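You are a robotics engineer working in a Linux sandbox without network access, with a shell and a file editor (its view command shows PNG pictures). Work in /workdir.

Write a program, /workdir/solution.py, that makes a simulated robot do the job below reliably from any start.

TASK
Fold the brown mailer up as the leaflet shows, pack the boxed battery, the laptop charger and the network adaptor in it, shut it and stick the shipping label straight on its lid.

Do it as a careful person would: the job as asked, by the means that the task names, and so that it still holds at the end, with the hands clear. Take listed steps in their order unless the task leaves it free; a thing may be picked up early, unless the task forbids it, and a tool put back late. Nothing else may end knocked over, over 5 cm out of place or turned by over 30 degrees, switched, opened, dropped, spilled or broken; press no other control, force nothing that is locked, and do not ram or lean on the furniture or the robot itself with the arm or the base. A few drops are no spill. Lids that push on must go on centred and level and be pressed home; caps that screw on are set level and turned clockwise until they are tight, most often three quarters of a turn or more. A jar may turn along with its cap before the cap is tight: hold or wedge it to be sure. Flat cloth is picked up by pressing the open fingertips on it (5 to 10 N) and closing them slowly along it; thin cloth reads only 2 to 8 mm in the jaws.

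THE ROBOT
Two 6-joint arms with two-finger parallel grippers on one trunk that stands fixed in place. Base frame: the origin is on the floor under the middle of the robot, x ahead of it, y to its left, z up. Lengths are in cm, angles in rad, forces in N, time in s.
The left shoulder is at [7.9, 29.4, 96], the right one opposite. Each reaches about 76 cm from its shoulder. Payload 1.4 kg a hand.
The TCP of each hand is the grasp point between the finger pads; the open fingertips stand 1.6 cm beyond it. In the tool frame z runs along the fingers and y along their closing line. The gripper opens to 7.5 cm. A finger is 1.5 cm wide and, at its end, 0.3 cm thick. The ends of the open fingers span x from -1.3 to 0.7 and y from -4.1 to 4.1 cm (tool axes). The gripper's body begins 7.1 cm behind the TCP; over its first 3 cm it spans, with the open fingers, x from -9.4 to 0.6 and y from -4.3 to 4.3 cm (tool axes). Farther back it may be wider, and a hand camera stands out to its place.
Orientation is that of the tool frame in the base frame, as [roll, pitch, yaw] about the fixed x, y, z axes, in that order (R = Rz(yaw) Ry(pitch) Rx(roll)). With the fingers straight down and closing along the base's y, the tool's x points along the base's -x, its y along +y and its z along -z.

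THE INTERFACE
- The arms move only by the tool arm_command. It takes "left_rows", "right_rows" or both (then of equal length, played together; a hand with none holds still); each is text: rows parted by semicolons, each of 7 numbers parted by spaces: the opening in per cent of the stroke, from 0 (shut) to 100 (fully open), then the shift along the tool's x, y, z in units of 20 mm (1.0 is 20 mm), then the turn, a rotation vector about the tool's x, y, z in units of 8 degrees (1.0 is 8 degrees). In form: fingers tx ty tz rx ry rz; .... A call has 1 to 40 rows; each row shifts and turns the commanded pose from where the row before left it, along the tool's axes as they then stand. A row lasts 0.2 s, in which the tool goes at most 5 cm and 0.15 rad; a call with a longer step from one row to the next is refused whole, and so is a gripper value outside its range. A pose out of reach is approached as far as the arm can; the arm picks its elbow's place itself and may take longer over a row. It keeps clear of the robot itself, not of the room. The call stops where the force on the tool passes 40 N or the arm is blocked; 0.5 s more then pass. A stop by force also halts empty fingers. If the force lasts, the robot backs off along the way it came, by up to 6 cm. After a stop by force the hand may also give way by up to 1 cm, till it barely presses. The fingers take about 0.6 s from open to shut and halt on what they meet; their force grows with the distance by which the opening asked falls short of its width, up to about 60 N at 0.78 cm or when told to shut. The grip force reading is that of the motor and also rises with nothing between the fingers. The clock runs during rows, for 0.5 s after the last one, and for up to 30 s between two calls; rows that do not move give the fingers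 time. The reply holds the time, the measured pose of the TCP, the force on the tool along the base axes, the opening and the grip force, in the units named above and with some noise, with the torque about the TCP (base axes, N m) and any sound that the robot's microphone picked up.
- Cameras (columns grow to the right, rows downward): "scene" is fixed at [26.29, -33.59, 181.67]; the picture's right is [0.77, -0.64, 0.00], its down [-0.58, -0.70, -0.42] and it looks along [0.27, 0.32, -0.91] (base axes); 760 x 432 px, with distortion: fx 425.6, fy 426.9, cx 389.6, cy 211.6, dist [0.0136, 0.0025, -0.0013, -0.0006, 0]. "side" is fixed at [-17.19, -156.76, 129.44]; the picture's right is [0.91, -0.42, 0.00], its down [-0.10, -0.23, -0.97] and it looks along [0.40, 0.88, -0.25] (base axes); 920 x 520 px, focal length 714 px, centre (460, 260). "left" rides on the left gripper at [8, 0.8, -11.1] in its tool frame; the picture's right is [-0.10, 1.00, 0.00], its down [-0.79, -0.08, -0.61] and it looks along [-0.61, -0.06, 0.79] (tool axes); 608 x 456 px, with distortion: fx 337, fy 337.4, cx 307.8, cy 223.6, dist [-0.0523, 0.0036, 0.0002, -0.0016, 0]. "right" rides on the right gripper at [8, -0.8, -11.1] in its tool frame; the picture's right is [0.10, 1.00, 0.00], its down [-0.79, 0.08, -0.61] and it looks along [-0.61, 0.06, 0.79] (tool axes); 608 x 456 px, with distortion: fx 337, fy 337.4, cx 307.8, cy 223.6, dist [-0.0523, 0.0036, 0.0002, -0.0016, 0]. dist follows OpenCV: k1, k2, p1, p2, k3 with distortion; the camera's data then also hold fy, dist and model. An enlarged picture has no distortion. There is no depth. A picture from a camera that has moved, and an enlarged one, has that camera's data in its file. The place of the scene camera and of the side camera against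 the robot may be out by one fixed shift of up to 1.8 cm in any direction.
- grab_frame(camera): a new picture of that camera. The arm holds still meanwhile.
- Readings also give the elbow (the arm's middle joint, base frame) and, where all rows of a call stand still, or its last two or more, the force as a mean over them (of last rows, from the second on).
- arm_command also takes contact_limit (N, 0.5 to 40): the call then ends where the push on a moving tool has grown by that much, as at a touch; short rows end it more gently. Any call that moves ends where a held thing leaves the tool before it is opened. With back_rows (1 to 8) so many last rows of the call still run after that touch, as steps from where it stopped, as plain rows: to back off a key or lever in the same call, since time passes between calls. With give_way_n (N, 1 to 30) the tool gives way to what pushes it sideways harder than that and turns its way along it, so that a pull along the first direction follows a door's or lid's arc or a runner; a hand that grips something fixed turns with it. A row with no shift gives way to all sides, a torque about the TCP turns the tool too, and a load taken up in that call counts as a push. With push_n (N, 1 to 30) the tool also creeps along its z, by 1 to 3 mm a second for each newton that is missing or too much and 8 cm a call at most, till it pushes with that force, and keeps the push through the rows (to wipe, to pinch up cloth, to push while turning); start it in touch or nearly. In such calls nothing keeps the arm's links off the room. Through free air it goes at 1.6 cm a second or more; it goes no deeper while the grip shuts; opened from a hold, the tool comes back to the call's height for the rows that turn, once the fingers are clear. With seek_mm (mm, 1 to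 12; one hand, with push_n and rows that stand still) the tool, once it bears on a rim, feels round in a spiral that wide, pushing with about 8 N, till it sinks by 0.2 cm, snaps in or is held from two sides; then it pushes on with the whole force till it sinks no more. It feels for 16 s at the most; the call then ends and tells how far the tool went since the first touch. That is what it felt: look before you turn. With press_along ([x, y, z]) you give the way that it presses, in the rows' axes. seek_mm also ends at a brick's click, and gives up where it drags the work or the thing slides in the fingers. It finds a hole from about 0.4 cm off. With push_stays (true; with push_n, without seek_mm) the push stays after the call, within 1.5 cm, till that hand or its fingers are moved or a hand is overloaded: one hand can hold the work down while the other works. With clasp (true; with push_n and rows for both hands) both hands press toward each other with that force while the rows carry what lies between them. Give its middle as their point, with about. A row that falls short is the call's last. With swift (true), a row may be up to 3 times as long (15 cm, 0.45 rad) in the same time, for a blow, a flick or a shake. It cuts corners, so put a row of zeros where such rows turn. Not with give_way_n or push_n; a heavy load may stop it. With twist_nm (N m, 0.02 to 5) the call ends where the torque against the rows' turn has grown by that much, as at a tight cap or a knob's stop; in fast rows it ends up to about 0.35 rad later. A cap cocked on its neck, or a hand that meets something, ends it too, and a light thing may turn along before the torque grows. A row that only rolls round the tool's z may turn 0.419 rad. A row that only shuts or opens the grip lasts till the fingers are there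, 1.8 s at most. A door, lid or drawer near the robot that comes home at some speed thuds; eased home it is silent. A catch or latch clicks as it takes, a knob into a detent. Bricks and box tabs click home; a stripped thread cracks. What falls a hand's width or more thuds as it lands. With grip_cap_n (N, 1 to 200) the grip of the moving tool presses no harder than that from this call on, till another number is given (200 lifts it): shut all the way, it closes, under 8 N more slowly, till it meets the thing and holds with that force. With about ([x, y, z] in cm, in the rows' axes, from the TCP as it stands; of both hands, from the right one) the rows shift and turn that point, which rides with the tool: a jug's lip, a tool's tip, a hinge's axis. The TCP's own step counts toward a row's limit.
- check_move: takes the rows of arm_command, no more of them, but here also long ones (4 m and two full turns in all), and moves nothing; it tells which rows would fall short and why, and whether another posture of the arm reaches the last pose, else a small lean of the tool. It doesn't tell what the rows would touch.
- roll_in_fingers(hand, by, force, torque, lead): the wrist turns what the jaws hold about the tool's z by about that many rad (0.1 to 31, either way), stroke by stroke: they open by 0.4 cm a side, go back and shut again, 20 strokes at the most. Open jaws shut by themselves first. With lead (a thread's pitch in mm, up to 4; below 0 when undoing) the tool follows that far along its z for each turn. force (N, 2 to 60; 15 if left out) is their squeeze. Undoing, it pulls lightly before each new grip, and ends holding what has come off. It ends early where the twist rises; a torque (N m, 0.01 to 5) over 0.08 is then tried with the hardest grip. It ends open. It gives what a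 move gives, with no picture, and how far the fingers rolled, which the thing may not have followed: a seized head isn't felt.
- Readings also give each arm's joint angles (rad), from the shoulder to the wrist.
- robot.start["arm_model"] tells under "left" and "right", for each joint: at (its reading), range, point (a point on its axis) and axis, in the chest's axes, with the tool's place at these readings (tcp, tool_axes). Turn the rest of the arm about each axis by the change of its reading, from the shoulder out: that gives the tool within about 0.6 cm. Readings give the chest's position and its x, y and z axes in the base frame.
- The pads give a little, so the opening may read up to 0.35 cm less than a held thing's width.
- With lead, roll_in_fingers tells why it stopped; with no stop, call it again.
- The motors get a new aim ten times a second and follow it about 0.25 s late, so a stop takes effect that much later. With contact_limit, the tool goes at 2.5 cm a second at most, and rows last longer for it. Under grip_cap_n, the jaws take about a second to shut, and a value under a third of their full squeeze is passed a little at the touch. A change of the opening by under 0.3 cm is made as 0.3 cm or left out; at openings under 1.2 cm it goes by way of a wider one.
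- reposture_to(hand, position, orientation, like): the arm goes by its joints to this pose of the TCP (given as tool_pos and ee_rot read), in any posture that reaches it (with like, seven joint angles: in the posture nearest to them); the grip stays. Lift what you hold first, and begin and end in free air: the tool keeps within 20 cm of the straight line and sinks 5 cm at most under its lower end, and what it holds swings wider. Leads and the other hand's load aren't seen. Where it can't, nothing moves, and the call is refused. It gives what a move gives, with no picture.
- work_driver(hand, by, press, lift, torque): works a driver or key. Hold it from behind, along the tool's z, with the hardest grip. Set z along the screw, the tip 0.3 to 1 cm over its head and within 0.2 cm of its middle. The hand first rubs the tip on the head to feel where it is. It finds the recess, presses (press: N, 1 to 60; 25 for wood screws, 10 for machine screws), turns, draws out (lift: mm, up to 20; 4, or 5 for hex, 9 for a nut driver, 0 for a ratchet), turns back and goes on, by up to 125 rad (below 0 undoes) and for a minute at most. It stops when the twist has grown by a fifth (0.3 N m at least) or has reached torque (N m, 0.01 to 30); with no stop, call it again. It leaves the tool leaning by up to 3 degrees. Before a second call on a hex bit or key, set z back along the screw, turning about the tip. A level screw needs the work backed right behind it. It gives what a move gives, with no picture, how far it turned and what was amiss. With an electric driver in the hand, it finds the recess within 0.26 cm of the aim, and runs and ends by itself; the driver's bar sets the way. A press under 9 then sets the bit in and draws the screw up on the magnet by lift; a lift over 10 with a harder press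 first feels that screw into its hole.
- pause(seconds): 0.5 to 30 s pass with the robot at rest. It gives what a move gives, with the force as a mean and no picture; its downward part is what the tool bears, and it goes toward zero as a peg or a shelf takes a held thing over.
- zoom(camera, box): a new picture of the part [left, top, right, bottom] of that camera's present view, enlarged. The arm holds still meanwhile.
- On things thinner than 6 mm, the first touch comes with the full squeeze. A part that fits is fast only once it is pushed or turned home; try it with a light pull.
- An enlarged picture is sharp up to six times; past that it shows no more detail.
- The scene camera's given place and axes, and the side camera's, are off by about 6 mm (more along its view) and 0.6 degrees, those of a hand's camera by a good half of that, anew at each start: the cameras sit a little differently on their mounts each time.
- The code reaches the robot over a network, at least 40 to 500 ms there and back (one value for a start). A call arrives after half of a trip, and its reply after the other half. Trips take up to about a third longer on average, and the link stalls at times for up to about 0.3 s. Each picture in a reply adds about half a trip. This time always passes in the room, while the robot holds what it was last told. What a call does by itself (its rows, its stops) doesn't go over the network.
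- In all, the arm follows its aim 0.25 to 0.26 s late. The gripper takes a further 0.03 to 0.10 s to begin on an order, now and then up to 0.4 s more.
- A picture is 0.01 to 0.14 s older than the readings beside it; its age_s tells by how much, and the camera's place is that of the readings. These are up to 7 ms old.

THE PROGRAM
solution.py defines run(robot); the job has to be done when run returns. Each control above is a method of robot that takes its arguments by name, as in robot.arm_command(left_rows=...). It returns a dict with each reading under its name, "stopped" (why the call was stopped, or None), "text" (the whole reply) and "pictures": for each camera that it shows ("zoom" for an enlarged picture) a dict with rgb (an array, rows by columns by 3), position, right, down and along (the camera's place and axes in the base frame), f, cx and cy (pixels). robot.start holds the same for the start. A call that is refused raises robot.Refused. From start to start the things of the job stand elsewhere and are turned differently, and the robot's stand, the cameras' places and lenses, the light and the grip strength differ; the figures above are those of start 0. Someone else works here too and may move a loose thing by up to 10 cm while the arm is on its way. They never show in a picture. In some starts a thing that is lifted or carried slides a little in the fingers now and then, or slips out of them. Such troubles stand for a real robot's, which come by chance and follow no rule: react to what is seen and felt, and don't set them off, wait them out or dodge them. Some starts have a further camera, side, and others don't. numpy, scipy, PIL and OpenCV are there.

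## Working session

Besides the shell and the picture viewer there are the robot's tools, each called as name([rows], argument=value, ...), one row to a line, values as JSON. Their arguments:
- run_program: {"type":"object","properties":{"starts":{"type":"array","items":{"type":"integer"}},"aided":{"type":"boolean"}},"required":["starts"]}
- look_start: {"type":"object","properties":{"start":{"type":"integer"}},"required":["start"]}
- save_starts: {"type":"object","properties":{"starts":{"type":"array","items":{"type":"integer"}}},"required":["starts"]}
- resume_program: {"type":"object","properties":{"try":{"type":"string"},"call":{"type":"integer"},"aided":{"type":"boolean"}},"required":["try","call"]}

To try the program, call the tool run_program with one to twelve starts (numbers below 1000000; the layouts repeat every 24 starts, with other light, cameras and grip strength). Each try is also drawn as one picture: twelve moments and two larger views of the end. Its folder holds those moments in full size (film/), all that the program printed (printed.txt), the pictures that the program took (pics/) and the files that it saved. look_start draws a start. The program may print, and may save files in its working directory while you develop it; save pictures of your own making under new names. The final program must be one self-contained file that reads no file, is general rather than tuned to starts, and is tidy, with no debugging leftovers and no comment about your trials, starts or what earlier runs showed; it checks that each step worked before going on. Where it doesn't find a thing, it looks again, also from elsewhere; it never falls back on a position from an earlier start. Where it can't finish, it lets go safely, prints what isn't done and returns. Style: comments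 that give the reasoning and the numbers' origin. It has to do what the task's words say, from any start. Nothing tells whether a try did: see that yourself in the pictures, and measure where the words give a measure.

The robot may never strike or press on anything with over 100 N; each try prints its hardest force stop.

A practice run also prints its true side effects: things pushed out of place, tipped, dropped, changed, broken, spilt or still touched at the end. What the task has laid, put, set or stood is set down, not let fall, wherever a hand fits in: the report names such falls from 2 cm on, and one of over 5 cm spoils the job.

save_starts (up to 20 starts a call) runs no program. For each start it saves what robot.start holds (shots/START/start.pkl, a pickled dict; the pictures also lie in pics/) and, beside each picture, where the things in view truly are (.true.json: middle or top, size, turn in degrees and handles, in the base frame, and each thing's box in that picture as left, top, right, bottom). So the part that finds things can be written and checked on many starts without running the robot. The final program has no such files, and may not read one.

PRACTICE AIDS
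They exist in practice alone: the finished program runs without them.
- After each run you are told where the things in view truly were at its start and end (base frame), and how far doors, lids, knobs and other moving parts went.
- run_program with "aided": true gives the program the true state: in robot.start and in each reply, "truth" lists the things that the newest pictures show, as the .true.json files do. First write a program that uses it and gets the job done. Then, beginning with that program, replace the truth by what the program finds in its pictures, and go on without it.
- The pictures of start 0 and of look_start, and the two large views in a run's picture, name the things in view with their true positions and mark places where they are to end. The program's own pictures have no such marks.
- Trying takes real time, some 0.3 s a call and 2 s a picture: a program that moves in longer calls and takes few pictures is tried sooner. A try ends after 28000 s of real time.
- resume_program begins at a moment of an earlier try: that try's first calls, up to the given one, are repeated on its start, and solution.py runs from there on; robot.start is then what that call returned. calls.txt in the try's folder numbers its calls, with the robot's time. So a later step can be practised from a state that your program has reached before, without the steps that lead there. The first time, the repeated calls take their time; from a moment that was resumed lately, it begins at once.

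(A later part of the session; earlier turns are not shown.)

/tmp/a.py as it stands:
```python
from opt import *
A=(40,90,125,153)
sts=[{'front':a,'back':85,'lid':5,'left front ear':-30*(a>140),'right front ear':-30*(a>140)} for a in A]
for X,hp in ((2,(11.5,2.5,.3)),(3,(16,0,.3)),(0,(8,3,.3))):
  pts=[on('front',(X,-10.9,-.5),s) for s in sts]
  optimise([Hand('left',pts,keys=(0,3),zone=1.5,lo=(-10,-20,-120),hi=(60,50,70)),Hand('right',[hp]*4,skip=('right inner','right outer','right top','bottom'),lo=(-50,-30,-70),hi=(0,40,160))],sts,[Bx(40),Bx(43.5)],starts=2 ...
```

```bash
cd /workdir; cat build.py exp/dbg.py exp/a.py dev/log dev/sheet.py dev/py dev/util.py; cat old/exp/pack.py old/exp/t.py old/exp/l.py
```

```text
import sys,glob,base64,pickle,zlib
txt=''.join(open(p).read() for p in sorted(glob.glob('/workdir/src/*.py')))
open('/workdir/dev/lib.py','w').write(txt)
for e in sys.argv[1:]:
    if ':' in e:
        r,s=e.split(':'); r,*k=r.split('.'); d=glob.glob('/workdir/runs/%03d_start%s'%(int(r),k[0] if k else '*'))[0]; b=open(f'{d}/state_{s}.pkl','rb').read()
        txt+='\nRESUME[%r]=%r\n'%(e,base64.b64encode(zlib.compress(b))); print('resume',d.split('/')[-1],'call',pickle.loads(b)['n'])
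    else: txt+='\n\n'+open(e).read()
open('/workdir/solution.py','w').write(txt); compile(txt,'s','exec')
import pickle,base64,builtins,time,traceback,zlib
np.set_printoptions(precision=1,suppress=True,linewidth=220)
def log(*a):
    with open('log.txt','a') as f: builtins.print(*a,file=f)
def print(*a): builtins.print(*a); log('PRINT',*a)
RESUME={}
TR={}; TRN={}
NAMES={'battery':'boxed battery','charger':'laptop charger','adaptor':'network adaptor','label':'shipping label'}
LONG={n:{'front':'front wall','back':'back wall','flap':'tuck flap'}.get(n,n.replace('outer','outer wall').replace('inner','inner wall').replace(' top',' wall top').replace('wing','lid wing')) for n in CREASES}
class Counting:
    def __init__(s,robot): s._r=robot; s.n=0; s.start=robot.start; s.Refused=robot.Refused; s.pics=0; s.note(robot.start)
    def note(s,r):
        for t in r.get('truth',()):
            n=t['name'].replace('brown mailer ',''); TR[n]=t; TRN[n]=s.n
    def __getattr__(s,name):
        f=getattr(s._r,name)
        def g(**k):
            r=f(**k); s.n+=1; s.note(r); s.pics+=name in('zoom','grab_frame'); s.last=r
            m=re.search('heard[^\n]*',r['text'])
            if m: log('   ',s.n,m.group(0)[:40])
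            if r.get('stopped') and 'left the tool' not in r['stopped']: log('   STOP',s.n,r['stopped'][:110])
            m=re.search('[^\n]*short[^\n]*',r['text'])
            if m: log('   SHORT',s.n,m.group(0)[:160])
            return r
        return g
DEV={'G':np.eye(4)}
def true_pose_of(n,z=74.):
    t=TR[NAMES.get(n,n)]; return DEV['G']@flat_pose(*t['centre'][:2],rad(t['yaw']),z)
def true_box(): return true_pose_of('brown mailer')
def true_angles():
    A={n:TR[LONG[n]]['now'] for n in CREASES if LONG[n] in TR}; Bt=inv(DEV['G'])@true_box()
    for w,sg in (('front',-1),('back',1)):
        best=TRN.get(LONG[w],-1)
        for sd,k in (('left',-1),('right',1)):
            n='%s %s ear'%(sd,w)
            if TRN.get(n,-1)>best and TRN[n]==TRN['brown mailer']:
                best=TRN[n]; a=np.array(TR[n]['axis'])@Bt[:3,:3]*(-k)*sg; A[w]=math.degrees(math.atan2(a[2],a[1]*sg))
        if w=='back' and TRN.get('lid',-1)>best and TRN['lid']==TRN['brown mailer']:
            p=apply(inv(Bt),TR['lid']['pivot']); A[w]=math.degrees(math.atan2(p[2]-.15,p[1]-4.9))
    return A
def perr(T,U,m=360):
    d=inv(U)@T; return '%.1f %.1f %.1f'%(d[0,3],d[1,3],(math.degrees(yaw_of(d))+m/2)%m-m/2)
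def pp(T): return '%.1f %.1f %.0f'%(T[0,3],T[1,3],math.degrees(yaw_of(T)))
def short(n): return ''.join(w[0] for w in n.split())+('l' if n=='flap' else '')
def angs(A): return ' '.join('%s%.0f'%(short(n),v) for n,v in A.items() if abs(v)>2)
def felt(arms,side):
    q=solve_arm(side,arms.reading(side))[0]; tq=(solve_arm(side,arms.cmd[side])[0]-q)*STIFFNESS; w=1/np.array([.3,.3,.3,.07,.07,.07])
    return np.linalg.lstsq(jacobian(side,q)[:3].T*w[:,None],tq*w,rcond=None)[0]
def say(c,side,tag='',tip=TIP):
    a=c.arms; Rb=c.B[:3,:3]
    log('  ',tag,side[0],apply(inv(c.B)@a.at(side),tip),'lag',a.lag(side,tip)@Rb,'F',(felt(a,side)@Rb).round(),'w%.2f'%a.width(side),'|',perr(true_box(),c.B) if TR else '',TR['brown mailer']['tilt'] or '' if TR else '',angs(true_angles()) if TR else '')
def signature(r): return (round(r['clock'],1),)+tuple(np.round(r['left_tool_pos'],1))
def save_state(c,done):
    d={k:v for k,v in c.__dict__.items() if k not in('robot','arms','overhead','rng')}; a={k:v for k,v in c.arms.__dict__.items() if k not in('robot','reply')}
    a['cal']={s:k.x for s,k in a['cal'].items()}; d['leaflet']=[(s.outline,T) for s,T in c.leaflet]
    o={k:getattr(c.overhead,k) for k in('T','f','c','size')}
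    pickle.dump(dict(cell=d,arms=a,over=o,done=done,n=c.robot.n,TR=TR,TRN=TRN,DEV=DEV,pos=c.arms.reply['left_tool_pos']+c.arms.reply['right_tool_pos']),open('state_%s.pkl'%done,'wb'))
def steps_run(robot,steps):
    robot=Counting(robot); first=0; names=[n for n,_ in steps]
    pos=np.array(robot.start.get('left_tool_pos',[0]*3)+robot.start.get('right_tool_pos',[0]*3))
    sts=[pickle.loads(zlib.decompress(base64.b64decode(b))) for b in RESUME.values()] if robot.start.get('clock',1)>0.5 else []
    if sts:
        st=min(sts,key=lambda s:np.abs(pos-s['pos']).sum()); c=Cell.__new__(Cell); c.__dict__.update(st['cell']); c.robot=robot; c.rng=np.random.default_rng(0)
        c.leaflet=[(Slab(o,30),T) for o,T in c.leaflet]; c.overhead=View.__new__(View); c.overhead.__dict__.update(st['over'])
        a=c.arms=Arms.__new__(Arms); a.__dict__.update(st['arms']); a.robot=robot; a.reply=robot.start; a.cal={s:Calibration(s,x) for s,x in a.cal.items()}
        robot.n=st['n']; TR.update(st['TR']); TRN.update(st['TRN']); DEV.update(st['DEV']); first=names.index(st['done'])+1
    else: c=Cell(robot)
    DEV['t0']=time.process_time()
    for n,f in steps[first:]:
        try: f(c)
        except Exception as e:
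            log('FAIL',n,repr(e) if isinstance(e,Trouble) else traceback.format_exc()[-700:]); break
        c.arms.wait(.5); save_state(c,n)
        log('==',n,'n%d t%.0f p%d cpu%.0f'%(robot.n,c.arms.reply['clock'],robot.pics,time.process_time()-DEV['t0']),pp(c.B),angs(true_angles()) if TR else '')
    return c
def d_cal(c):
    look_round(c); e=calibrate(c); log('  cal',np.array([np.median(x)*100 for x in e]).round(),[len(x) for x in e][:9])
    if TR:
        DEV['G']=c.B@inv(true_box()); log('  gauge',perr(c.B,inv(DEV['G'])@c.B),'table',np.array(c.table))
    for s in SIDES: x=c.arms.cal[s].x; log('  ',s,np.degrees(x[:8]),x[8:11],np.degrees(x[11:14]),x[14:])
def d_items(c):
    c.items={}; c.label=None; stand_aside(c,40); v=c.look_down(); survey(c,v,ITEM_SIZES); s=''
    for n,T in list(c.items.items()):
        v=c.look_down(T[:3,3]+[(-14,-14,0),(14,14,0),(14,-14,0),(-14,14,0)]); U=find_item(v,n,T[:2,3],6)
        s+=' %s %s / %s;'%(n,perr(T,true_pose_of(n),180),U is not None and perr(U,true_pose_of(n),180))
    T=c.label; v=c.look_down(T[:3,3]+[(-14,-14,0),(14,14,0),(14,-14,0),(-14,14,0)]); U=find_label(v,T[:2,3],6)
    log(s,'label',perr(T,true_pose_of('label')),'/',U is not None and perr(U,true_pose_of('label')))
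def d_drag(c):
    a=c.arms; mid=apply(c.B,(0,6,0))
    def P(s,d,z,k=0): return pose(frame([.3,-.45*(1 if s=='left' else -1),-1],[-1,0,0]),(0,0,0))
    def W(s,turn,z,d=0):
        R=frame([.35,-.4*(1 if s=='left' else -1),-1],[-.3,1 if s=='left' else -1,0]); p=mid+rot(UP*rad(turn))@(0,7 if s=='left' else -7,z)+(d,0,0); return pose(R,p-R@TIP)
    for s in SIDES: c.go(s,W(s,0,3),0)
    for z in (1.2,.9,.6,.3,0,-.3,-.6):
        a.move_both(lambda s:[W(s,0,z)],3); log('   z',z,*['%.2f %.1f'%(apply(a.at(s),TIP)[2]-74,felt(a,s)[2]) for s in SIDES])
    for f in (4,9):
        a.move_both(lambda s:[(W(s,0,.3),UP*-f)],3); B0=true_box()
        a.move_both(lambda s:[(W(s,0,.3,-5),UP*-f)],4); log('  drag',f,(true_box()[:3,3]-B0[:3,3]),a.lag('left'),a.lag('right'),felt(a,'left')); B0=true_box()
        a.move_both(lambda s:[(W(s,t,.3,-5),UP*-f) for t in (7,14,20)],4); log('  turn',f,perr(true_box(),B0),a.lag('left'),a.lag('right'))
        a.move_both(lambda s:[(W(s,0,.3),UP*-f)],4)
    a.move_both(lambda s:[W(s,0,.3),W(s,0,6)],4)
def run(robot): steps_run(robot,[('cal',d_cal),('items',d_items),('drag',d_drag)])
#!/bin/bash
# log [width] [grep pattern] [run]
cd /workdir; r=${3:-$(ls runs | sort | tail -1 | cut -d_ -f1)}
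for d in $(ls -d runs/${r}_* | sort -t t -k3 -n); do echo "## $(basename $d)"; cat $d/log.txt | grep -E -e "${2:-.}" | sed 's/  */ /g; s/\[ /[/g; s/ \]/]/g; s/\. / /g; s/\.\]/]/g' | cut -c1-${1:-200}; done
import sys; sys.path.insert(0,'/workdir/dev')
from util import *
import os
# usage: sheet.py run pattern cols width [first last]
d=rundir(sys.argv[1]); fs=sorted(glob.glob(d+'/pics/*'+sys.argv[2]+'.png'),key=lambda f:int(os.path.basename(f).split('_')[0])); cols=int(sys.argv[3]); w=int(sys.argv[4])
fs=[f for f in fs if not os.path.basename(f).startswith('000')]
if len(sys.argv)>5: fs=eval('fs['+sys.argv[5]+']') if ':' in sys.argv[5] else [fs[int(i)] for i in sys.argv[5].split(',')]
ims=[]
for f in fs:
    im=cv2.imread(f); im=cv2.resize(im,(w,int(w*im.shape[0]/im.shape[1])),interpolation=cv2.INTER_AREA); cv2.putText(im,os.path.basename(f)[:-4],(3,14),0,.5,(0,255,255),1); ims.append(im)
h=max(i.shape[0] for i in ims); ims=[np.pad(i,((0,h-i.shape[0]),(0,0),(0,0))) for i in ims]
while len(ims)%cols: ims.append(ims[0]*0)
cv2.imwrite('/workdir/pics/sheet.png',np.vstack([np.hstack(ims[i:i+cols]) for i in range(0,len(ims),cols)]))
#!/bin/bash
OMP_NUM_THREADS=1 OPENBLAS_NUM_THREADS=1 PYTHONPATH=/workdir/dev:$PYTHONPATH exec python3 "$@"
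import json, cv2, numpy as np, glob
np.set_printoptions(precision=2,suppress=True,linewidth=200)
def loadpic(path):
    path=path.replace('.png','').replace('.json','')
    p={k:(np.array(v) if isinstance(v,list) else v) for k,v in json.load(open(path+'.json')).items()}
    p['rgb']=cv2.imread(path+'.png')[:,:,::-1].copy()
    return p
def rundir(n): return glob.glob(f'/workdir/runs/{int(n):03d}_*')[0]
def joints(side,A,B,n=10):
    a,b=solve_arm(side,A)[0],solve_arm(side,B)[0]; return [chain(side,a+(b-a)*(i+1)/n)[-1] for i in range(n)]
ITEMS={'boxed battery':((16.4,5.6,1.7),(0,0,.8)),'laptop charger':((9.2,4.4,2.3),(-2.6,.2,2.1)),'network adaptor':((6.6,2.6,1.6),(5.3,.2,2.1))}
def thing(R,name):
    t=truth(R.robot.grab_frame(camera='scene'))
    if name not in t: t=truth(R.robot.grab_frame(camera='side'))
    if name not in t: print('  ',name,'not seen'); return
    B,V=box(R); t=t[name]; print('  ',name,t['centre'],t['yaw'],t['tilt'],'in box',apply(inv(B),t['centre']).round(1)); return t
def pack(R,name):
    size,goal=ITEMS[name]; t=thing(R,name); B,V=box(R); side='left' if t['centre'][1]>0 else 'right'; k=SG[side]
    fr=panel_frames({**UPR,'lid':ang(R,'lid'),**{s+' '+n:90 for s in SIDES for n in ('outer','top','inner','front ear','back ear')}})
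    best=[]
    for flip,tl,turn in itertools.product((0,180),range(-10,41,5),(90,270) if 'adap' in name else (0,180)):
        I=pose(rot(UP*rad(t['yaw']+flip)),[*t['centre'][:2],74]); G=H(np.eye(4),(0,0,.7),ori(-tl,0,90))
        P=B@pose(rot(UP*rad(turn)),goal)
        room=min(solve_arm(side,T)[1] for T in (I@G,shifted(I@G,UP*5),P@G,shifted(P@G,UP*8)))
        g=gaps_to_mailer(placed(inv(B),arm_balls(side,P@G,size[1]/.075)),fr); g2=min(gaps_to_mailer(placed(inv(B),arm_balls(side,I@G,(size[1]+2)/.075)),fr).values())
        best.append((min(room,.25,g2/5)-abs(tl-(20 if 'adap' in name else 10))*.002,room,flip,tl,turn,min(g,key=g.get),(round(min(g.values()),1),round(g2,1)),I,G,P))
    best.sort(key=lambda b:-b[0]); print('  ',best[0][:7]); I,G,P=best[0][7:]
    T=I@G; op=min(100,(size[1]+2.4)/.075)
    R.move(side,joints(side,R.aim(side),shifted(T,T[:3,2]*-12))+[shifted(T,T[:3,2]*-4)],grip=op); f0=R.felt(side); R.move(side,[T],speed=6)
    R.move(side,[T]*6,grip=0,grip_cap_n=20); say(R,B,side,'grip '+wg(R,side))
    R.move(side,[shifted(T,UP*4)],speed=6,carrying=True); say(R,B,side,'lift '+wg(R,side)); print(R.force(side),f0)
    B,V=box(R); Q=P@G; hi=shifted(Q,V(0,-1.5,10-goal[2])); mid=blend(shifted(T,UP*10),shifted(hi,V(k*18,-4,1)),1)
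    st=R.move(side,[shifted(T,V(0,-4,10))]+joints(side,shifted(T,V(0,-4,10)),mid)+[hi,shifted(Q,V(0,-.2,8.3-goal[2]))],speed=12,carrying=True); say(R,B,side,'over '+wg(R,side))
    if st: resync(R,side); return pack(R,name)
    e=R.aim(side)[:3,3]-R.at(side)[:3,3]
    for h in (2,.7,0):
        R.move(side,[shifted(Q,UP*h+e)],speed=4,carrying=True); say(R,B,side,'down %.1f'%h)
    thing(R,name); w=R.reply[side+'_gripper_width']; Q=R.aim(side)
    R.move(side,[Q]*3,grip=(size[1]+.35)/.075); say(R,B,side,'open '+wg(R,side))
    R.move(side,[shifted(Q,UP*9+V(0,-.5,0))],speed=6); R.move(side,[park(B,k)]); thing(R,name); say(R,B,side,'end')
def leanlid(R,side,l):
    B,V=box(R); C=B@pose(p=(0,5.03,7.45)); T=H(B,(SG[side]*7.8,5.05,11.5),O(SG[side],-52,-1,-90)); a0=R.mem.get('lean',0)
    R.move(side,[(C@pose(rot([rad(a),0,0]))@inv(C)@T,V(0,0,-8)) for a in np.linspace(a0,l,5)[1:]],speed=6); R.mem['lean']=l; say(R,B,side,'lean')

def bend(R):
    pinch(R,'left',lean=0); B,V=box(R); P=Push(R,'right',B,'lid','lid',(7,20.2,.55),{0:(-46,52,63)},-24,rest=UPR); T=P.at(15,0)[0]
    R.move('right',[shifted(T,V(5,-5,2)),T],grip=0); P.go(15,0,0,0); P.go(0,-30,0,1); say(R,B,'right',-30); P.go(-30,-48,1,1.2); wait(R,3); say(R,B,'right',-48)
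    P.go(-48,-5,1,0,12); R.move('right',[shifted(R.aim('right'),V(5,-6,2)),park(B,1)]); say(R,B,'right','off'); unpinch(R,'left')
def pack1(R): pack(R,'boxed battery')
def pack2(R): pack(R,'laptop charger')
def pack3(R): pack(R,'network adaptor'); B,V=box(R); shot(R,B,'scene',(0,0,5),20)
def run(robot): SHOW[:]=['lid','flap','back wall']; steps_run(robot,[roll2,bend,pack1,pack2,pack3])
def hinge(B,l): C=B@pose(p=(0,5.03,7.45)); return C@pose(rot([rad(l),0,0]))@inv(C)@B
def lidgrip(side,B,l): return H(hinge(B,l),(SG[side]*7.8,5.05,12),O(SG[side],-63,-1,-90))
def lidpinch(R,side):
    k=SG[side]; B,V=box(R); l=ang(R,'lid'); T=lidgrip(side,B,l)
    R.move(side,joints(side,R.aim(side),H(B,apply(inv(B)@T,TIP)+(k*9,0,1),O(k,-63,-1,-90)))+[T],grip=55)
    R.move(side,[T]*4,grip=0,grip_cap_n=200); R.mem['lean']=l; say(R,B,side,'lid '+wg(R,side)); R.mem['B0']=B
def leanlid(R,side,l):
    B,V=box(R); R.move(side,[(lidgrip(side,R.mem['B0'],a),V(0,0,-8)) for a in np.linspace(R.mem['lean'],l,5)[1:]],speed=6); R.mem['lean']=l; say(R,B,side,'lean')
def flap(R,side,apex=135,L=20):
    k=SG[side]; B,V=box(R); P=Push(R,side,B,'flap','flap',(k*4,27.2,-.6),{0:(0,36,-k*12),90:(k*8,46,-k*15)},22,rest={**UPR,'lid':L}); T=P.at(-15,0)[0]
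    R.move(side,[shifted(T,V(k*6,-8,5)),shifted(T,V(0,0,4)),T],grip=0)
    P.lead(-15,apex); wait(R,3); say(R,B,side,apex)
    P.go(apex,60,1,0,10); R.move(side,[shifted(R.aim(side),V(k*3,-3,2)),park(B,k)]); say(R,B,side,'off')
def wing(R,side,apex=125):
    k=SG[side]; B,V=box(R); name=side+' wing'; l=ang(R,'lid')
    P=Push(R,side,B,name,name,(k*14.2,16.6,-.6),{0:(-k*68,35,-k*30)},11,rest={**UPR,'lid':l}); T=P.at(-20,0)[0]
    R.move(side,[H(B,M(k,(24,0,15)),P.ori(0)),shifted(T,V(k*4,0,0)),T],grip=0)
    P.go(-20,20,0,.5,6); P.go(20,90,.5,1,8); P.go(90,apex,1,1.5,8); wait(R,2); say(R,B,side,apex)
    P.go(apex,55,1,0,10); R.move(side,[shifted(R.aim(side),V(k*5,0,0)),park(B,k)]); say(R,B,side,'off')
def unlid(R,side):
    B,V=box(R); T=R.aim(side); R.move(side,[T]); R.move(side,[T]*3,grip=45); say(R,B,side,'let go'); T=shifted(T,V(SG[side]*9.5,-.5,2)); R.move(side,[T]+joints(side,T,park(B,SG[side])))
def wing1(R): lidpinch(R,'left'); leanlid(R,'left',30); leanlid(R,'left',20); flap(R,'right'); leanlid(R,'left',0); wing(R,'right')
def wing2(R): SEEN['lid']=0; pinch(R,'right',lean=1); unlid(R,'left'); wing(R,'left'); unpinch(R,'right')
def guide(B,side,l,w,f=0,gap=0):
    k=SG[side]; a={**UPR,'lid':l,side+' wing':w}; F=panel_frames(a)
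    p=on(side+' wing',(k*(9.22+4.6),17.9,-.2),a); q=on('lid',(k*6.8,20.0,-.3-gap),a); y=unit(q-p)
    z0=O(k,-60,20,0)[:,2]; z=unit(z0-y*(z0@y)); x=np.cross(y,z); x*=np.sign(x[2])
    return B@pose(frame(z,x),(p+q)/2-z*1.6),B[:3,:3]@(F[side+' wing'][:3,2]*2.3*f+F['lid'][:3,2]*np.interp(l,(0,30),(0,1))),min(100,np.linalg.norm(q-p)/.075)
def guidein(R):
    B,V=box(R); l=ang(R,'lid')
    def near(s):
        T,_,g=guide(B,s,l,80,0,.8); return [(shifted(T,V(SG[s]*d,0,d*.3)),np.zeros(3),g) for d in (8,1.5)]
    both(R,lambda s,k:near(s),10); say(R,B,'left','near')
    both(R,lambda s,k:[guide(B,s,l,82,.5,.6),guide(B,s,l,98,1,.3)],4); say(R,B,'left',98)
    for a in (12,24,36):
        both(R,lambda s,k:[guide(B,s,a,98,1)],4); say(R,B,'left',a); say(R,B,'right',a)
    shot(R,B,'scene',(0,0,8),20)
def tuck(R,side):
    k=SG[side]; o=other(side); B,V=box(R); T=R.aim(side)
    R.move(side,[T],grip=100); R.move(side,[shifted(T,T[:3,2]*-7)]); say(R,B,side,'out')
    T=rear(B,side,30,3.2,-15)[0]
    R.move(side,[shifted(T,V(k*9,0,6)),shifted(T,V(k*3,0,4)),T],grip=100); say(R,B,side,'on')
    for a in ((36,90,4.9,3.6),(36,105,4.9,4),(38,118,4.8,4.2)):
        T,_,g=wedge(B,side,*a); R.move(side,[(T,V(0,-1,-1.5),g)],speed=4); say(R,B,side,str(a)+wg(R,side))
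    T=R.aim(o); R.move(o,[T],grip=100); R.move(o,[shifted(T,T[:3,2]*-7),park(B,-k)]); say(R,B,side,'alone')
    def two(l,p,f):
        F=panel_frames({**UPR,'lid':l})['lid']; q=apply(F,(0,21.68-4.2,-.2)); p=on('flap',(0,21.68+p[1],-.2),{'lid':l,'flap':p[0]}) if p[0]>0 else np.array([0,*p]); d=q-p
        return H(B,(p+q)/2,rot([np.arctan2(d[2],d[1]),0,0])@O(k,-45,0,90)),B[:3,:3]@F[:3,2]*f,np.linalg.norm(d)/.075
    for a in ((48,(118,4.6),3),(58,(116,3.8),4),(66,(111,3.0),5),(76,(-5.1,8.6),6),(84,(-5.4,8.8),7),(90,(-5.5,9),9)):
        R.move(side,[two(*a)],speed=4); say(R,B,side,str(a)+wg(R,side))
    wait(R,3); say(R,B,side,90); T=R.aim(side)
    R.move(side,[T,shifted(T,V(0,0,8)),park(B,k)],speed=8); say(R,B,side,'off')
def tuck1(R): tuck(R,'right'); B,V=box(R); shot(R,B,'scene',(0,0,8),20); wait(R,10); say(R,B,'right','end')
def run(robot): SHOW[:]=['lid','flap']; steps_run(robot,[pack3,wing1,wing2,guidein,tuck1])
def strip(L,a,r=1.0,x=0): return H(L,(x,-1.27-r*np.cos(rad(a)),r*np.sin(rad(a))),ori(0,90-a,90))
def labpose(R):
    t=thing(R,'shipping label'); return pose(rot(UP*rad(t['yaw'])),[*t['centre'][:2],81.5])
def take(R):
    B,V=box(R); L=R.mem['L']=labpose(R); T=strip(L,30,.8); A=shifted(T,T[:3,2]*-5)
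    R.move('right',joints('right',R.aim('right'),shifted(A,UP*6))+[A],grip=36)
    for x in (.7,.4,.1,-.2,-.5,-.8):
        T=strip(L,30,.8,x); C=T@pose(p=(0,0,.9)); tw=lambda a: C@pose(rot([0,rad(a)*np.sign(T[2,1]),0]))@inv(C)@T
        R.move('right',[shifted(tw(-10),T[:3,2]*-1.5),tw(-10)],speed=4); R.move('right',[tw(-10)]*5,grip=0,grip_cap_n=200); say(R,L,'right','%.1f '%x+wg(R,'right'))
        for a in (0,10,20):
            R.move('right',[(tw(a),UP*3)]*2,speed=5); z=apply(inv(L)@R.at('right'),TIP)[2]
            if z>2: print('  free at',x,a,z); break
        else:
            R.move('right',[T]*3,grip=36); continue
        break
    R.move('right',[shifted(T,L[:3,:3]@(0,-2,7))],speed=6); t=thing(R,'shipping label'); print(t); Hd=R.at('right')
    R.mem['dyaw']=t['yaw']-np.degrees(np.arctan2(*Hd[1::-1,2]))+90; print('dyaw',R.mem['dyaw'],apply(inv(Hd),t['centre']))
def view(R,tag):
    B,V=box(R); shot(R,B,'side',(1,0,8),11); t=truth(R.last).get('shipping label')
    if t: print('  ',tag,apply(inv(B),t['centre']).round(1),t['yaw'],t['tilt'],(np.array(t['foot_top_z'])-74).round(1))
def stick(R):
    B,V=box(R); G=R.mem['G']=B@pose(rot(UP*rad(-R.mem['dyaw'])),(1.5,0,7.45)); T=strip(G,30,.8,.2)
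    R.move('right',joints('right',R.aim('right'),shifted(T,UP*7)),speed=10)
    R.move('right',[shifted(T,UP*.5)]+[shifted(strip(G,a,.8,.2),UP*.3) for a in (40,50,58)],speed=4); say(R,B,'right'); view(R,58)
    T=R.mem['T']=strip(G,58,.8,.2); R.move('right',[T,(T,UP*-7)],speed=3); wait(R,2); say(R,B,'right'); view(R,'pressed')
def letgo(R):
    B,V=box(R); T=shifted(R.mem['T'],T_up(R.mem['T'])*.4)
    R.move('right',[R.mem['T']]+[T]*3,grip=14); say(R,B,'right','open'); view(R,'open')
    for d in (1,2.5,5): R.move('right',[shifted(T,T[:3,2]*-d)],speed=3); say(R,B,'right',d); view(R,d)
def T_up(T): return T[:3,1]*np.sign(T[2,1])
def run(robot): SHOW[:]=['xx']; steps_run(robot,[tuck1,take,stick,letgo])
```

```bash
cd /workdir; cat old/exp/base.py | cut -c1-260; cat old/exp/e.py | cut -c1-260
```

```text
def pull(R):
    B,V=box(R); G=pose(rot(UP*rad(-90)),[42.3,-1,74])
    P=lambda B,k,y,z: hand(B,[k*17,y,z],[0,.25,-1],[k,-.3,0])
    both(R,lambda s,k:[P(B,k,6.5,5)],grip=0)
    both(R,lambda s,k:[P(B,k,6.5,.3),(P(B,k,6.5,.1),V(0,0,-2))],4)
    both(R,lambda s,k:[(P(blend(B,G,t),k,5.3,.1),V(0,-2.2,-2)) for t in (0,.25,.5,.75,1)],4)
    both(R,lambda s,k:[P(G,k,6.5,.5),P(G,k,6.5,8)],8); say(R,G,'right')
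def resync(R,side):
    T=R.read(side); R.reply=R.robot.reposture_to(hand=side,position=[float(v) for v in T[:3,3]],orientation=[float(v) for v in Rotation.from_matrix(T[:3,:3]).as_euler('xyz')])
    R.cmd[side]=T; R.goal[side]=R.cal[side].true_pose(T); R.push[side]=np.zeros(3)
def arc(a,r,X,off=.45): return np.array([X,-4.9-r*np.cos(rad(a))-off*np.sin(rad(a)),max(.15,.15+r*np.sin(rad(a))-off*np.cos(rad(a)))])
def keyed(keys):
    ks=sorted(keys); v=np.array([keys[k] for k in ks],float)
    return lambda a: ori(*[np.interp(a,ks,v[:,i]) for i in range(3)])
class Push:
    def __init__(s,R,side,B,crease,panel,point,keys,moment,rest=None,tip=TIP,floor=.25):
        s.__dict__.update(locals()); s.ori=keyed(keys); s.rest=rest or {}
        _,p,ax,_=PANELS[crease]; s.r=abs(np.cross([*ax,0],np.array(point)-[*p,0])[2])
    def geo(s,a):
        F=panel_frames({**s.rest,s.crease:a})[s.panel]; p=apply(F,s.point); p[2]=max(p[2],s.floor); return p,F[:3,2]
    def at(s,a,k=1.,out=0):
        p,n=s.geo(a); return (H(s.B,p-n*out,s.ori(a),s.tip),s.B[:3,:3]@n*k*s.moment/s.r)
    def now(s,a0):
        t=apply(inv(s.B)@s.R.at(s.side),s.tip); A=np.arange(a0-60,a0+30,.5)
        return A[np.argmin([abs((t-s.geo(a)[0])@s.geo(a)[1]) for a in A])]
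    def go(s,a0,a1,k0=1,k1=1,speed=8,**o):
        n=max(1,int(abs(a1-a0)/6)); s.R.move(s.side,[s.at(a0+(a1-a0)*i/n,k0+(k1-k0)*i/n) for i in range(n+1)],speed=speed,**o)
    def lead(s,a0,a1,step=15,cap=14,speed=8):
        s.corr=getattr(s,'corr',np.zeros(3))
        def W(a):
            Q=s.B[:3,:3]@panel_frames({**s.rest,s.crease:a})[s.panel][:3,:3]; T,F=s.at(a,np.interp(a,(0,45,90,140),(.2,.75,1,1.3))); F=F+Q@s.corr
            return T,F*min(1,cap/np.linalg.norm(F)),Q
        A=np.linspace(a0,a1,int(np.ceil(abs(a1-a0)/step))+1); out=''
        for a,b in zip(A,A[1:]):
            for i in range(3):
                s.R.move(s.side,[W(c)[:2] for c in (np.linspace(a,b,4)[1:] if i==0 else [b])],speed=speed); T,F,Q=W(b)
                e=(apply(T,s.tip)-apply(s.R.at(s.side),s.tip))@Q; s.corr=s.corr+2*(e-np.clip(e,-.15,.15))
                if np.linalg.norm(e)<.6: break
            out+=' %.0f:%d:%.0f'%(b,i,np.linalg.norm(F))
        print('  lead',out,s.corr.round(1))
    def apex(s,a,k=1):
        for i in range(3):
            e=a-s.now(a); say(s.R,s.B,s.side,'apex %.0f e %.1f k %.2f'%(a,e,k),s.tip)
            if e<2: break
            k+=min(rad(e)*s.r*2.2*s.r/s.moment,1.); s.R.move(s.side,[s.at(a,k)])
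        return k
def crack(R):
    B,V=box(R)
    op=40; Rm=ori(0,8,-90); tip=np.array([0.,-op*.0375*np.sign(Rm[1,1]),1.6]); X=-4
    P=lambda y,z: H(B,[X,y,z],Rm,tip)
    E=lambda a,r=17.02: P(4.9-r*np.cos(rad(a)),r*np.sin(rad(a))+.05)
    R.move('left',P(-13,8),grip=op)
    hold(R,'right',[2,8,.3],ori(-35,10,10),20)
    push=6
    for attempt in range(3):
        R.move('left',[P(-13,2)])
        R.move('left',[P(-13,.05),(P(-13,.05),V(0,0,-2.5)),(E(0),V(0,push+1,-2.5))],speed=3); say(R,B,'left','',tip)
        F=lambda a: (lambda c,s: V(0,push*c+2*s,2*c-push*s))(np.cos(rad(a)),np.sin(rad(a)))
        R.move('left',[(E(a),F(a)) for a in range(3,46,3)],speed=8); say(R,B,'left',45,tip)
        ok=np.linalg.norm(apply(R.at('left'),tip)-apply(E(45),tip))<1.5
        R.move('left',[E(45),E(25,19),P(-14.5,4)],speed=8); say(R,B,'left','off',tip)
        if ok: break
def front(R):
    B,V=box(R); X=-5; Rm=ori(16,35,-90)
    R.move('left',[H(B,[X,-13.8,3],Rm),H(B,[X,-13.8,.5],Rm)],grip=0,speed=8)
    R.move('left',[H(B,[X,-10.6,.5],Rm)],speed=4); say(R,B,'left','in')
    unhold(R,'right',4); say(R,B,'left','free')
    hold(R,'right',[1,0,.3],ori(-11,3,17),20,above=5); B,V=box(R); say(R,B,'left','held')
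    P=Push(R,'left',B,'front','front',(X,-4.9-5.6,-.5),{0:(16,35,-90),90:(22,40,-90)},26)
    P.go(5,30,.5,1.2,speed=5); say(R,B,'left',30)
    P.go(30,60,1.2,1,speed=5); say(R,B,'left',60)
    P.go(60,90); k=P.apex(90)
    P.go(90,35,k,0); say(R,B,'left','back')
    unhold(R,'right',3); hold(R,'right',[2,3.8,.3],ori(-21,3,0),20,above=3)
def M(k,p): return np.array(p,float)*(k,1,1)
def O(k,tx,ty,az): return ori(k*tx,ty,k*az)
def wait(R,t): R.reply=R.robot.pause(seconds=t)
def wg(R,side): return 'w%.2f g%.0f'%(R.reply[side+'_gripper_width'],R.reply[side+'_grip_force'])
def other(side): return 'left' if side=='right' else 'right'
def walls(R):
    return {n:ang(R,n+' wall') for n in ('front','back')}
def lidpush(R,side,B):
    k=SG[side]; return Push(R,side,B,'back','flap',(k*8.7,24.5,-.9),{a:(-k*x,y,-k*z) for a,(x,y,z) in {12:(42,34,15),60:(62,22,15),100:(55,5,15)}.items()},28,tip=np.array([.3,0,-1.2]))
def back(R):
    B,V=box(R)
    unhold(R,'right',3); hold(R,'right',[7,0.5,.3],ori(-35,8,80),20,above=3); B,V=box(R)
    P=lidpush(R,'left',B); T=P.at(9,0)[0]
    R.move('left',[H(B,[-16,-5,14],ori(30,30,0)),shifted(T,V(-6,-2,7)),shifted(T,V(-5,0,0))])
    R.move('left',[T],speed=4)
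    P.go(9,30,0,1,10); P.go(30,70,1,1,12); say(R,B,'left',70,P.tip)
    P.go(70,35,1,0,15)
    R.move('right',[R.aim('right'),shifted(R.aim('right'),V(3,0,3))])
    B,V=box(R); hold(R,'right',[20.5,0,.3],ori(-40,0,90),25,100,above=3); B,V=box(R); P.B=B
    P.go(35,90,0,1,15); P.go(90,105,speed=15)
    def at(a,l,n,x,y,key,Mo,mu=0):
        F=panel_frames({'back':a,'lid':l})[n]; return H(B,apply(F,(x,y,-.5)),ori(*key)),B[:3,:3]@(F[:3,2]-mu*F[:3,1])*Mo/(y-4.9)
    R.move('left',[at(*w) for w in ((104,10,'flap',-6.5,23.5,(42,-8,15),30),(112,8,'lid',-6,19.5,(37,-12,15),30,.4),(122,4,'lid',-5,15,(33,-12,15),30,.4),(131,0,'back',-3,11.6,(28,-12,15),30,.4),(138,0,'back',-3,11.4,(28,-8,15),50),(144,0,'back',-3,11.4,(28,-4
    wait(R,4); say(R,B,'left','apex')
    R.move('left',[at(130,0,'back',-3,11.4,(28,-8,15),20),at(112,0,'lid',-5,15,(33,-12,15),10),at(95,0,'flap',-6.5,23.5,(42,-8,15),3),at(78,0,'flap',-8,23.5,(55,0,15),0)],speed=12); say(R,B,'left','back')
    R.move('left',[shifted(R.aim('left'),V(-10,0,0)),H(B,[-18,-3,16],ori(40,10,0)),H(B,[-12,-10,12],ori(20,20,-60))])
def over(R):
    B,V=box(R); X=4
    P=Push(R,'left',B,'front','front',(X,-4.9-6,-.5),{0:(16,35,-90),90:(22,40,-90)},24)
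    R.move('left',[H(B,(X-3,-13,9),ori(16,20,-90)),H(B,(X,-14,1.5),P.ori(0)),P.at(15,0)[0]])
    P.go(15,90,0,1,12); P.go(90,133,1,1.3,12); P.go(133,143,1.3,3.3); wait(R,4); say(R,B,'left','apex')
    P.go(143,70,2,0,15); say(R,B,'left','back')
    R.move('left',[H(B,[X,-10,11],P.ori(90)),park(B,-1)]); unhold(R,'right',6)
def park(B,k): return H(B,M(k,[22,-5,16]),O(k,-30,15,45))
def pinch(R,side,force=15,lean=0):
    k=SG[side]; B,V=box(R); a=walls(R)['front']-lean
    Rm=rot([rad(90-a),0,0])@O(k,-20,0,90); p=apply(panel_frames({'front':a})['front'],(k*6,-4.9-4.2,0))
    T=H(B,p,Rm)
    R.move(side,[park(B,k),shifted(T,V(k*1,-.5,6)),T],grip=55)
    R.move(side,[T]*4,grip=0,grip_cap_n=200)
    C=B@pose(p=(0,-4.9,.15)); T=C@pose(rot([-rad(88-lean-a),0,0]))@inv(C)@T
    R.move(side,[(T,V(0,0,-force))]); say(R,B,side,'pinch '+wg(R,side))
def unpinch(R,side):
    k=SG[side]; B,V=box(R); T=R.aim(side)
    R.move(side,[T]); R.move(side,[T]*3,grip=45); R.move(side,[shifted(T,V(k,-.5,6)),park(B,k)])
def ears(R,side):
    k=SG[side]
    for which,y,key in (('front',-1,(-58,15,-10)),('back',1,(-55,35,-30))):
        B,V=box(R); name='%s %s ear'%(side,which); key=(k*key[0],key[1],k*key[2]); w=walls(R)
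        P=Push(R,side,B,name,name,(k*13.1,y*6.8,-.6),{0:key},9,rest=w)
        T=P.at(-25,0)[0]
        R.move(side,[shifted(T,V(k*6,0,6)),shifted(T,V(k*3,0,1)),T],grip=0)
        P.go(-25,20,0,1,6); P.go(20,90,speed=6)
        if y>0: P.rest={**w,'back':70}
        P.go(90,138,speed=6); wait(R,3); say(R,B,side,138)
        P.go(138,70,1,0,10); R.move(side,[shifted(R.aim(side),V(k*6,0,3))]); say(R,B,side,'off')
def ears1(R): pinch(R,'right'); ears(R,'left')
def ears2(R): unpinch(R,'right'); pinch(R,'left'); ears(R,'right')
def upright(R,side):
    k=SG[side]; B,V=box(R); P=lidpush(R,side,B); T=P.at(52,0)[0]
    R.move(side,[H(B,M(k,(25,2,19)),O(k,-50,15,-10)),shifted(T,V(k*9,0,0)),T],grip=0); P.go(52,96,0,.6,15); say(R,B,side,'upright',P.tip); P.go(96,72,.5,0,15)
    R.move(side,[shifted(R.aim(side),V(k*10,0,0)),H(B,M(k,(26,0,16)),O(k,-52,20,-8))]); say(R,B,side,'rest')
def wallat(B,side,o,t,op,key,f=1.,Y=-1.2):
    k=SG[side]; F=panel_frames({side+' outer':o,side+' top':t/2,side+' inner':t/2})[side+' inner']; p=apply(F,(k*np.interp(t,(10,60),(23.3,22.6)),Y,-.5)); p[2]=max(p[2],.5); Rm=O(k,*key)
    return H(B,p,Rm,np.array([0,-op*.0375*k*np.sign(Rm[0,1]),1.6])),B[:3,:3]@F[:3,2]*f,op
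def side_up(R,side):
    k=SG[side]; o=other(side); B,V=box(R); T=R.aim(o); k0=(-52,20,-8); T0=wallat(B,side,0,0,0,k0,Y=-2)[0]
    R.move(side,[shifted(T0,V(k*5,0,5)),shifted(T0,V(k*5,0,0))],grip=0)
    R.move(o,[T,shifted(T,(0,0,3.8))],speed=6); say(R,B,o,'lifted')
    R.move(side,[T0],speed=10)
    R.move(o,[T,(T,V(0,0,-15))],speed=5); B,V=box(R)
    R.move(side,[wallat(B,side,a,0,0,k0,1.3,-2) for a in range(5,96,10)],speed=8); wait(R,2); say(R,B,side,95)
    R.move(side,[wallat(B,side,a,0,0,k0,0,-2) for a in range(85,34,-10)],speed=15); R.move(side,[H(B,M(k,(27,-2,12)),O(k,*k0))]); say(R,B,side,'off')
def roll(R,side):
    k=SG[side]; B,V=box(R); Y=2.5
    T0=wallat(B,side,12,0,0,(-52,28,-8),0,.8)[0]; R.move(side,[shifted(T0,V(k*7,-2,9)),shifted(T0,V(k*5,0,0)),T0],grip=0)
    R.move(side,[wallat(B,side,a,0,0,(-52,28,-8),0,.8) for a in (20,30,40)]+[wallat(B,side,a,5,0,(-52,28+(a-45)/10,-8),1.3,.8) for a in range(55,96,10)],speed=10)
    KEY=lambda t:(np.interp(t,(10,90),(-52,-20)),np.interp(t,(10,90),(33,38)),np.interp(t,(10,90),(-8,0)))
    R.move(side,[wallat(B,side,90,t,min(100,(t-10)*2.5),KEY(t),2.5,np.interp(t,(10,90),(.8,2))) for t in range(10,101,10)],speed=6)
    def at(phi,r,F,w=None,tx=0):
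        X=9.63-r*np.cos(rad(phi))-.15*np.sin(rad(phi)); z=7.45-r*np.sin(rad(phi))+.15*np.cos(rad(phi)); w=10.47-X if w is None else w
        Rm=O(k,tx,40,0); return H(B,(k*X,Y,z),Rm,np.array([0,-w/2*k*np.sign(Rm[0,1]),1.6])),V(k*F[0],0,F[1]),w/.075
    R.move(side,[at(15,4.5,(0,-3),6,-10),at(25,4.4,(-1,-4),5)]+[at(*a) for a in ((45,4.6,(-2,-4)),(58,5.,(-2,-3)),(70,5.,(-1,-2)),(80,4.9,(0,0)))],speed=3)
    T=at(90,4.9,(0,0))[0]
    R.move(side,[T]*4,grip=0); w0=R.reply[side+'_gripper_width']; say(R,B,side,'shut '+wg(R,side))
    T=at(90,5.2,(0,0))[0]; W=lambda f: wrench(T,V(0,0,-f),np.array([.3,0,-7.]))
    R.move(side,[T]*3,grip=22); HEARD.clear()
    for f,g in ((5,22),(5,.06),(28,.06),(28,22),(28,0),(28,22),(32,.1),(32,-.1)):
        R.move(side,[(T,W(f))]*2,grip=g if g>1 else (w0+g)/.075); print(f,g,wg(R,side),tab(R,side))
        if HEARD: break
    R.move(side,[(T,W(f))]*3,grip=22); print(tab(R,side)); R.move(side,[T]); R.move(side,[T]*2,grip=40)
    R.move(side,[shifted(T,T[:3,2]*-9),park(B,k)]); say(R,B,side,'away')
def up1(R): side_up(R,'right')
def up2(R): unpinch(R,'left'); pinch(R,'right'); side_up(R,'left'); upright(R,'left')
def roll1(R): roll(R,'left')
def roll2(R): unpinch(R,'right'); pinch(R,'left'); roll(R,'right'); unpinch(R,'left'); B,V=box(R); shot(R,B,'scene',(0,0,5),20); say(R,B,'right','end')
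PRESS=6
CAP={'left':7,'right':4}
def tab(R,side):
    o,t,i=[rad(ang(R,side+n)) for n in (' outer wall',' wall top',' inner wall')]
    return ' %.1f/%.1f/%.1f X%.2f z%.2f'%(*np.degrees([o,t,i]),10.32+7.3*np.cos(o)+.69*np.cos(o+t)+7.41*np.cos(o+t+i),.15+7.3*np.sin(o)+.69*np.sin(o+t)+7.41*np.sin(o+t+i))
UPR={'front':89,'back':89}
def on(n,p,a): return apply(panel_frames({**UPR,**a})[n],p)
def lidpinch(R,side):
    k=SG[side]; B,V=box(R); T=H(B,(k*7.8,5.05,11.5),O(k,-52,-1,-90))
    R.move(side,[park(B,k),shifted(T,T[:3,2]*-11),T],grip=45)
    R.move(side,[T]*4,grip=0,grip_cap_n=200); R.move(side,[(T,V(0,0,-8))]); say(R,B,side,'lid '+wg(R,side))
def release(R,side,d=7):
    B,V=box(R); T=R.aim(side); R.move(side,[T]); R.move(side,[T]*3,grip=45); R.move(side,[shifted(T,T[:3,2]*-d),park(B,SG[side])])
def wing(R,side):
    k=SG[side]; B,V=box(R); name=side+' wing'
    P=Push(R,side,B,name,name,(k*14.2,16.6,-.6),{0:(-k*68,35,-k*30)},11,rest=UPR); T=P.at(-20,0)[0]
    R.move(side,[H(B,M(k,(24,0,15)),P.ori(0)),shifted(T,V(k*4,0,0)),T],grip=0)
    P.go(-20,20,0,.5,6); P.go(20,90,.5,1,8); P.go(90,140,1,1.5,8); wait(R,3); say(R,B,side,140)
    P.go(140,70,1,0,10); R.move(side,[shifted(R.aim(side),V(k*5,0,0)),park(B,k)]); say(R,B,side,'off')
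def flap(R,side,apex=135):
    k=SG[side]; B,V=box(R); P=Push(R,side,B,'flap','flap',(k*4,27.2,-.6),{0:(k*2,22,-k*20),90:(k*6,30,-k*30)},22,rest=UPR); T=P.at(-15,0)[0]
    R.move(side,[shifted(T,V(k*6,-8,5)),shifted(T,V(0,0,4)),T],grip=0)
    P.lead(-15,apex); wait(R,3); say(R,B,side,apex)
    P.go(apex,60,1,0,10); R.move(side,[shifted(R.aim(side),V(k*3,-2,3)),H(B,M(k,(14,-6,24)),O(k,-25,15,70))]); say(R,B,side,'off')

def wedge(B,side,l,f,sf,sr):
    k=SG[side]; a={'lid':l,'flap':f}; p=on('flap',(0,21.68+sf,-.2),a); q=on('lid',(0,21.68-sr,-.2),a); d=q-p
    return H(B,(p+q)/2,rot([np.arctan2(d[2],d[1]),0,0])@O(k,-45,0,90)),np.zeros(3),min(100,np.linalg.norm(d)/.075)
def rear(B,side,l,sr,ty,f=0):
    k=SG[side]; Rm=rot([rad(ty),0,0])@O(k,-45,0,90); F=panel_frames({**UPR,'lid':l})['lid']
    return H(B,apply(F,(0,21.68-sr,-.2)),Rm,np.array([0,3.75*np.sign(Rm[1,1]),1.6])),B[:3,:3]@F[:3,2]*f,100
def tuck(R,side):
    k=SG[side]; o=other(side); B,V=box(R)
    hold(R,o,M(-k,(10.15,-3.4,7.6)),O(-k,-45,8,-20),12,above=4); B,V=box(R)
    T=rear(B,side,-12,2,-20)[0]
    R.move(side,[shifted(T,V(k*8,-6,6)),shifted(T,V(k*3,-1,4)),T],grip=100)
    R.move(side,[rear(B,side,*a) for a in ((0,2,-20),(14,2.5,-18,1),(28,3,-15,1.5))],speed=5); say(R,B,side,28)
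    for a in ((33,100,5,3.8),(36,120,4.8,4.2),(48,121,4.6,4.4),(58,119,3.8,4.2)):
        T,_,g=wedge(B,side,*a); R.move(side,[(T,V(0,-1,-1.5),g)],speed=4); say(R,B,side,str(a)+wg(R,side))
    R.move(side,[rear(B,side,66,3.5,25,2),rear(B,side,78,3,25,3)],speed=4); say(R,B,side,78)
    R.move(side,[rear(B,side,90,2.5,25,8)],speed=4); wait(R,3); say(R,B,side,90)
    R.move(side,[rear(B,side,90,2.5,25,0),shifted(rear(B,side,90,2.5,25,0)[0],V(0,0,8)),park(B,k)],speed=8); say(R,B,side,'off'); unhold(R,o); R.move(o,park(B,-k))
def wing1(R): lidpinch(R,'left'); wing(R,'right'); flap(R,'right')
def wing2(R): pinch(R,'right',lean=1); release(R,'left',11); wing(R,'left'); unpinch(R,'right')
def tuck1(R): tuck(R,'right'); B,V=box(R); shot(R,B,'scene',(0,0,8),20); say(R,B,'right','end')
def run(robot): SHOW[:]=['lid','flap','back wall']; steps_run(robot,[roll2,wing1,wing2,tuck1])
```

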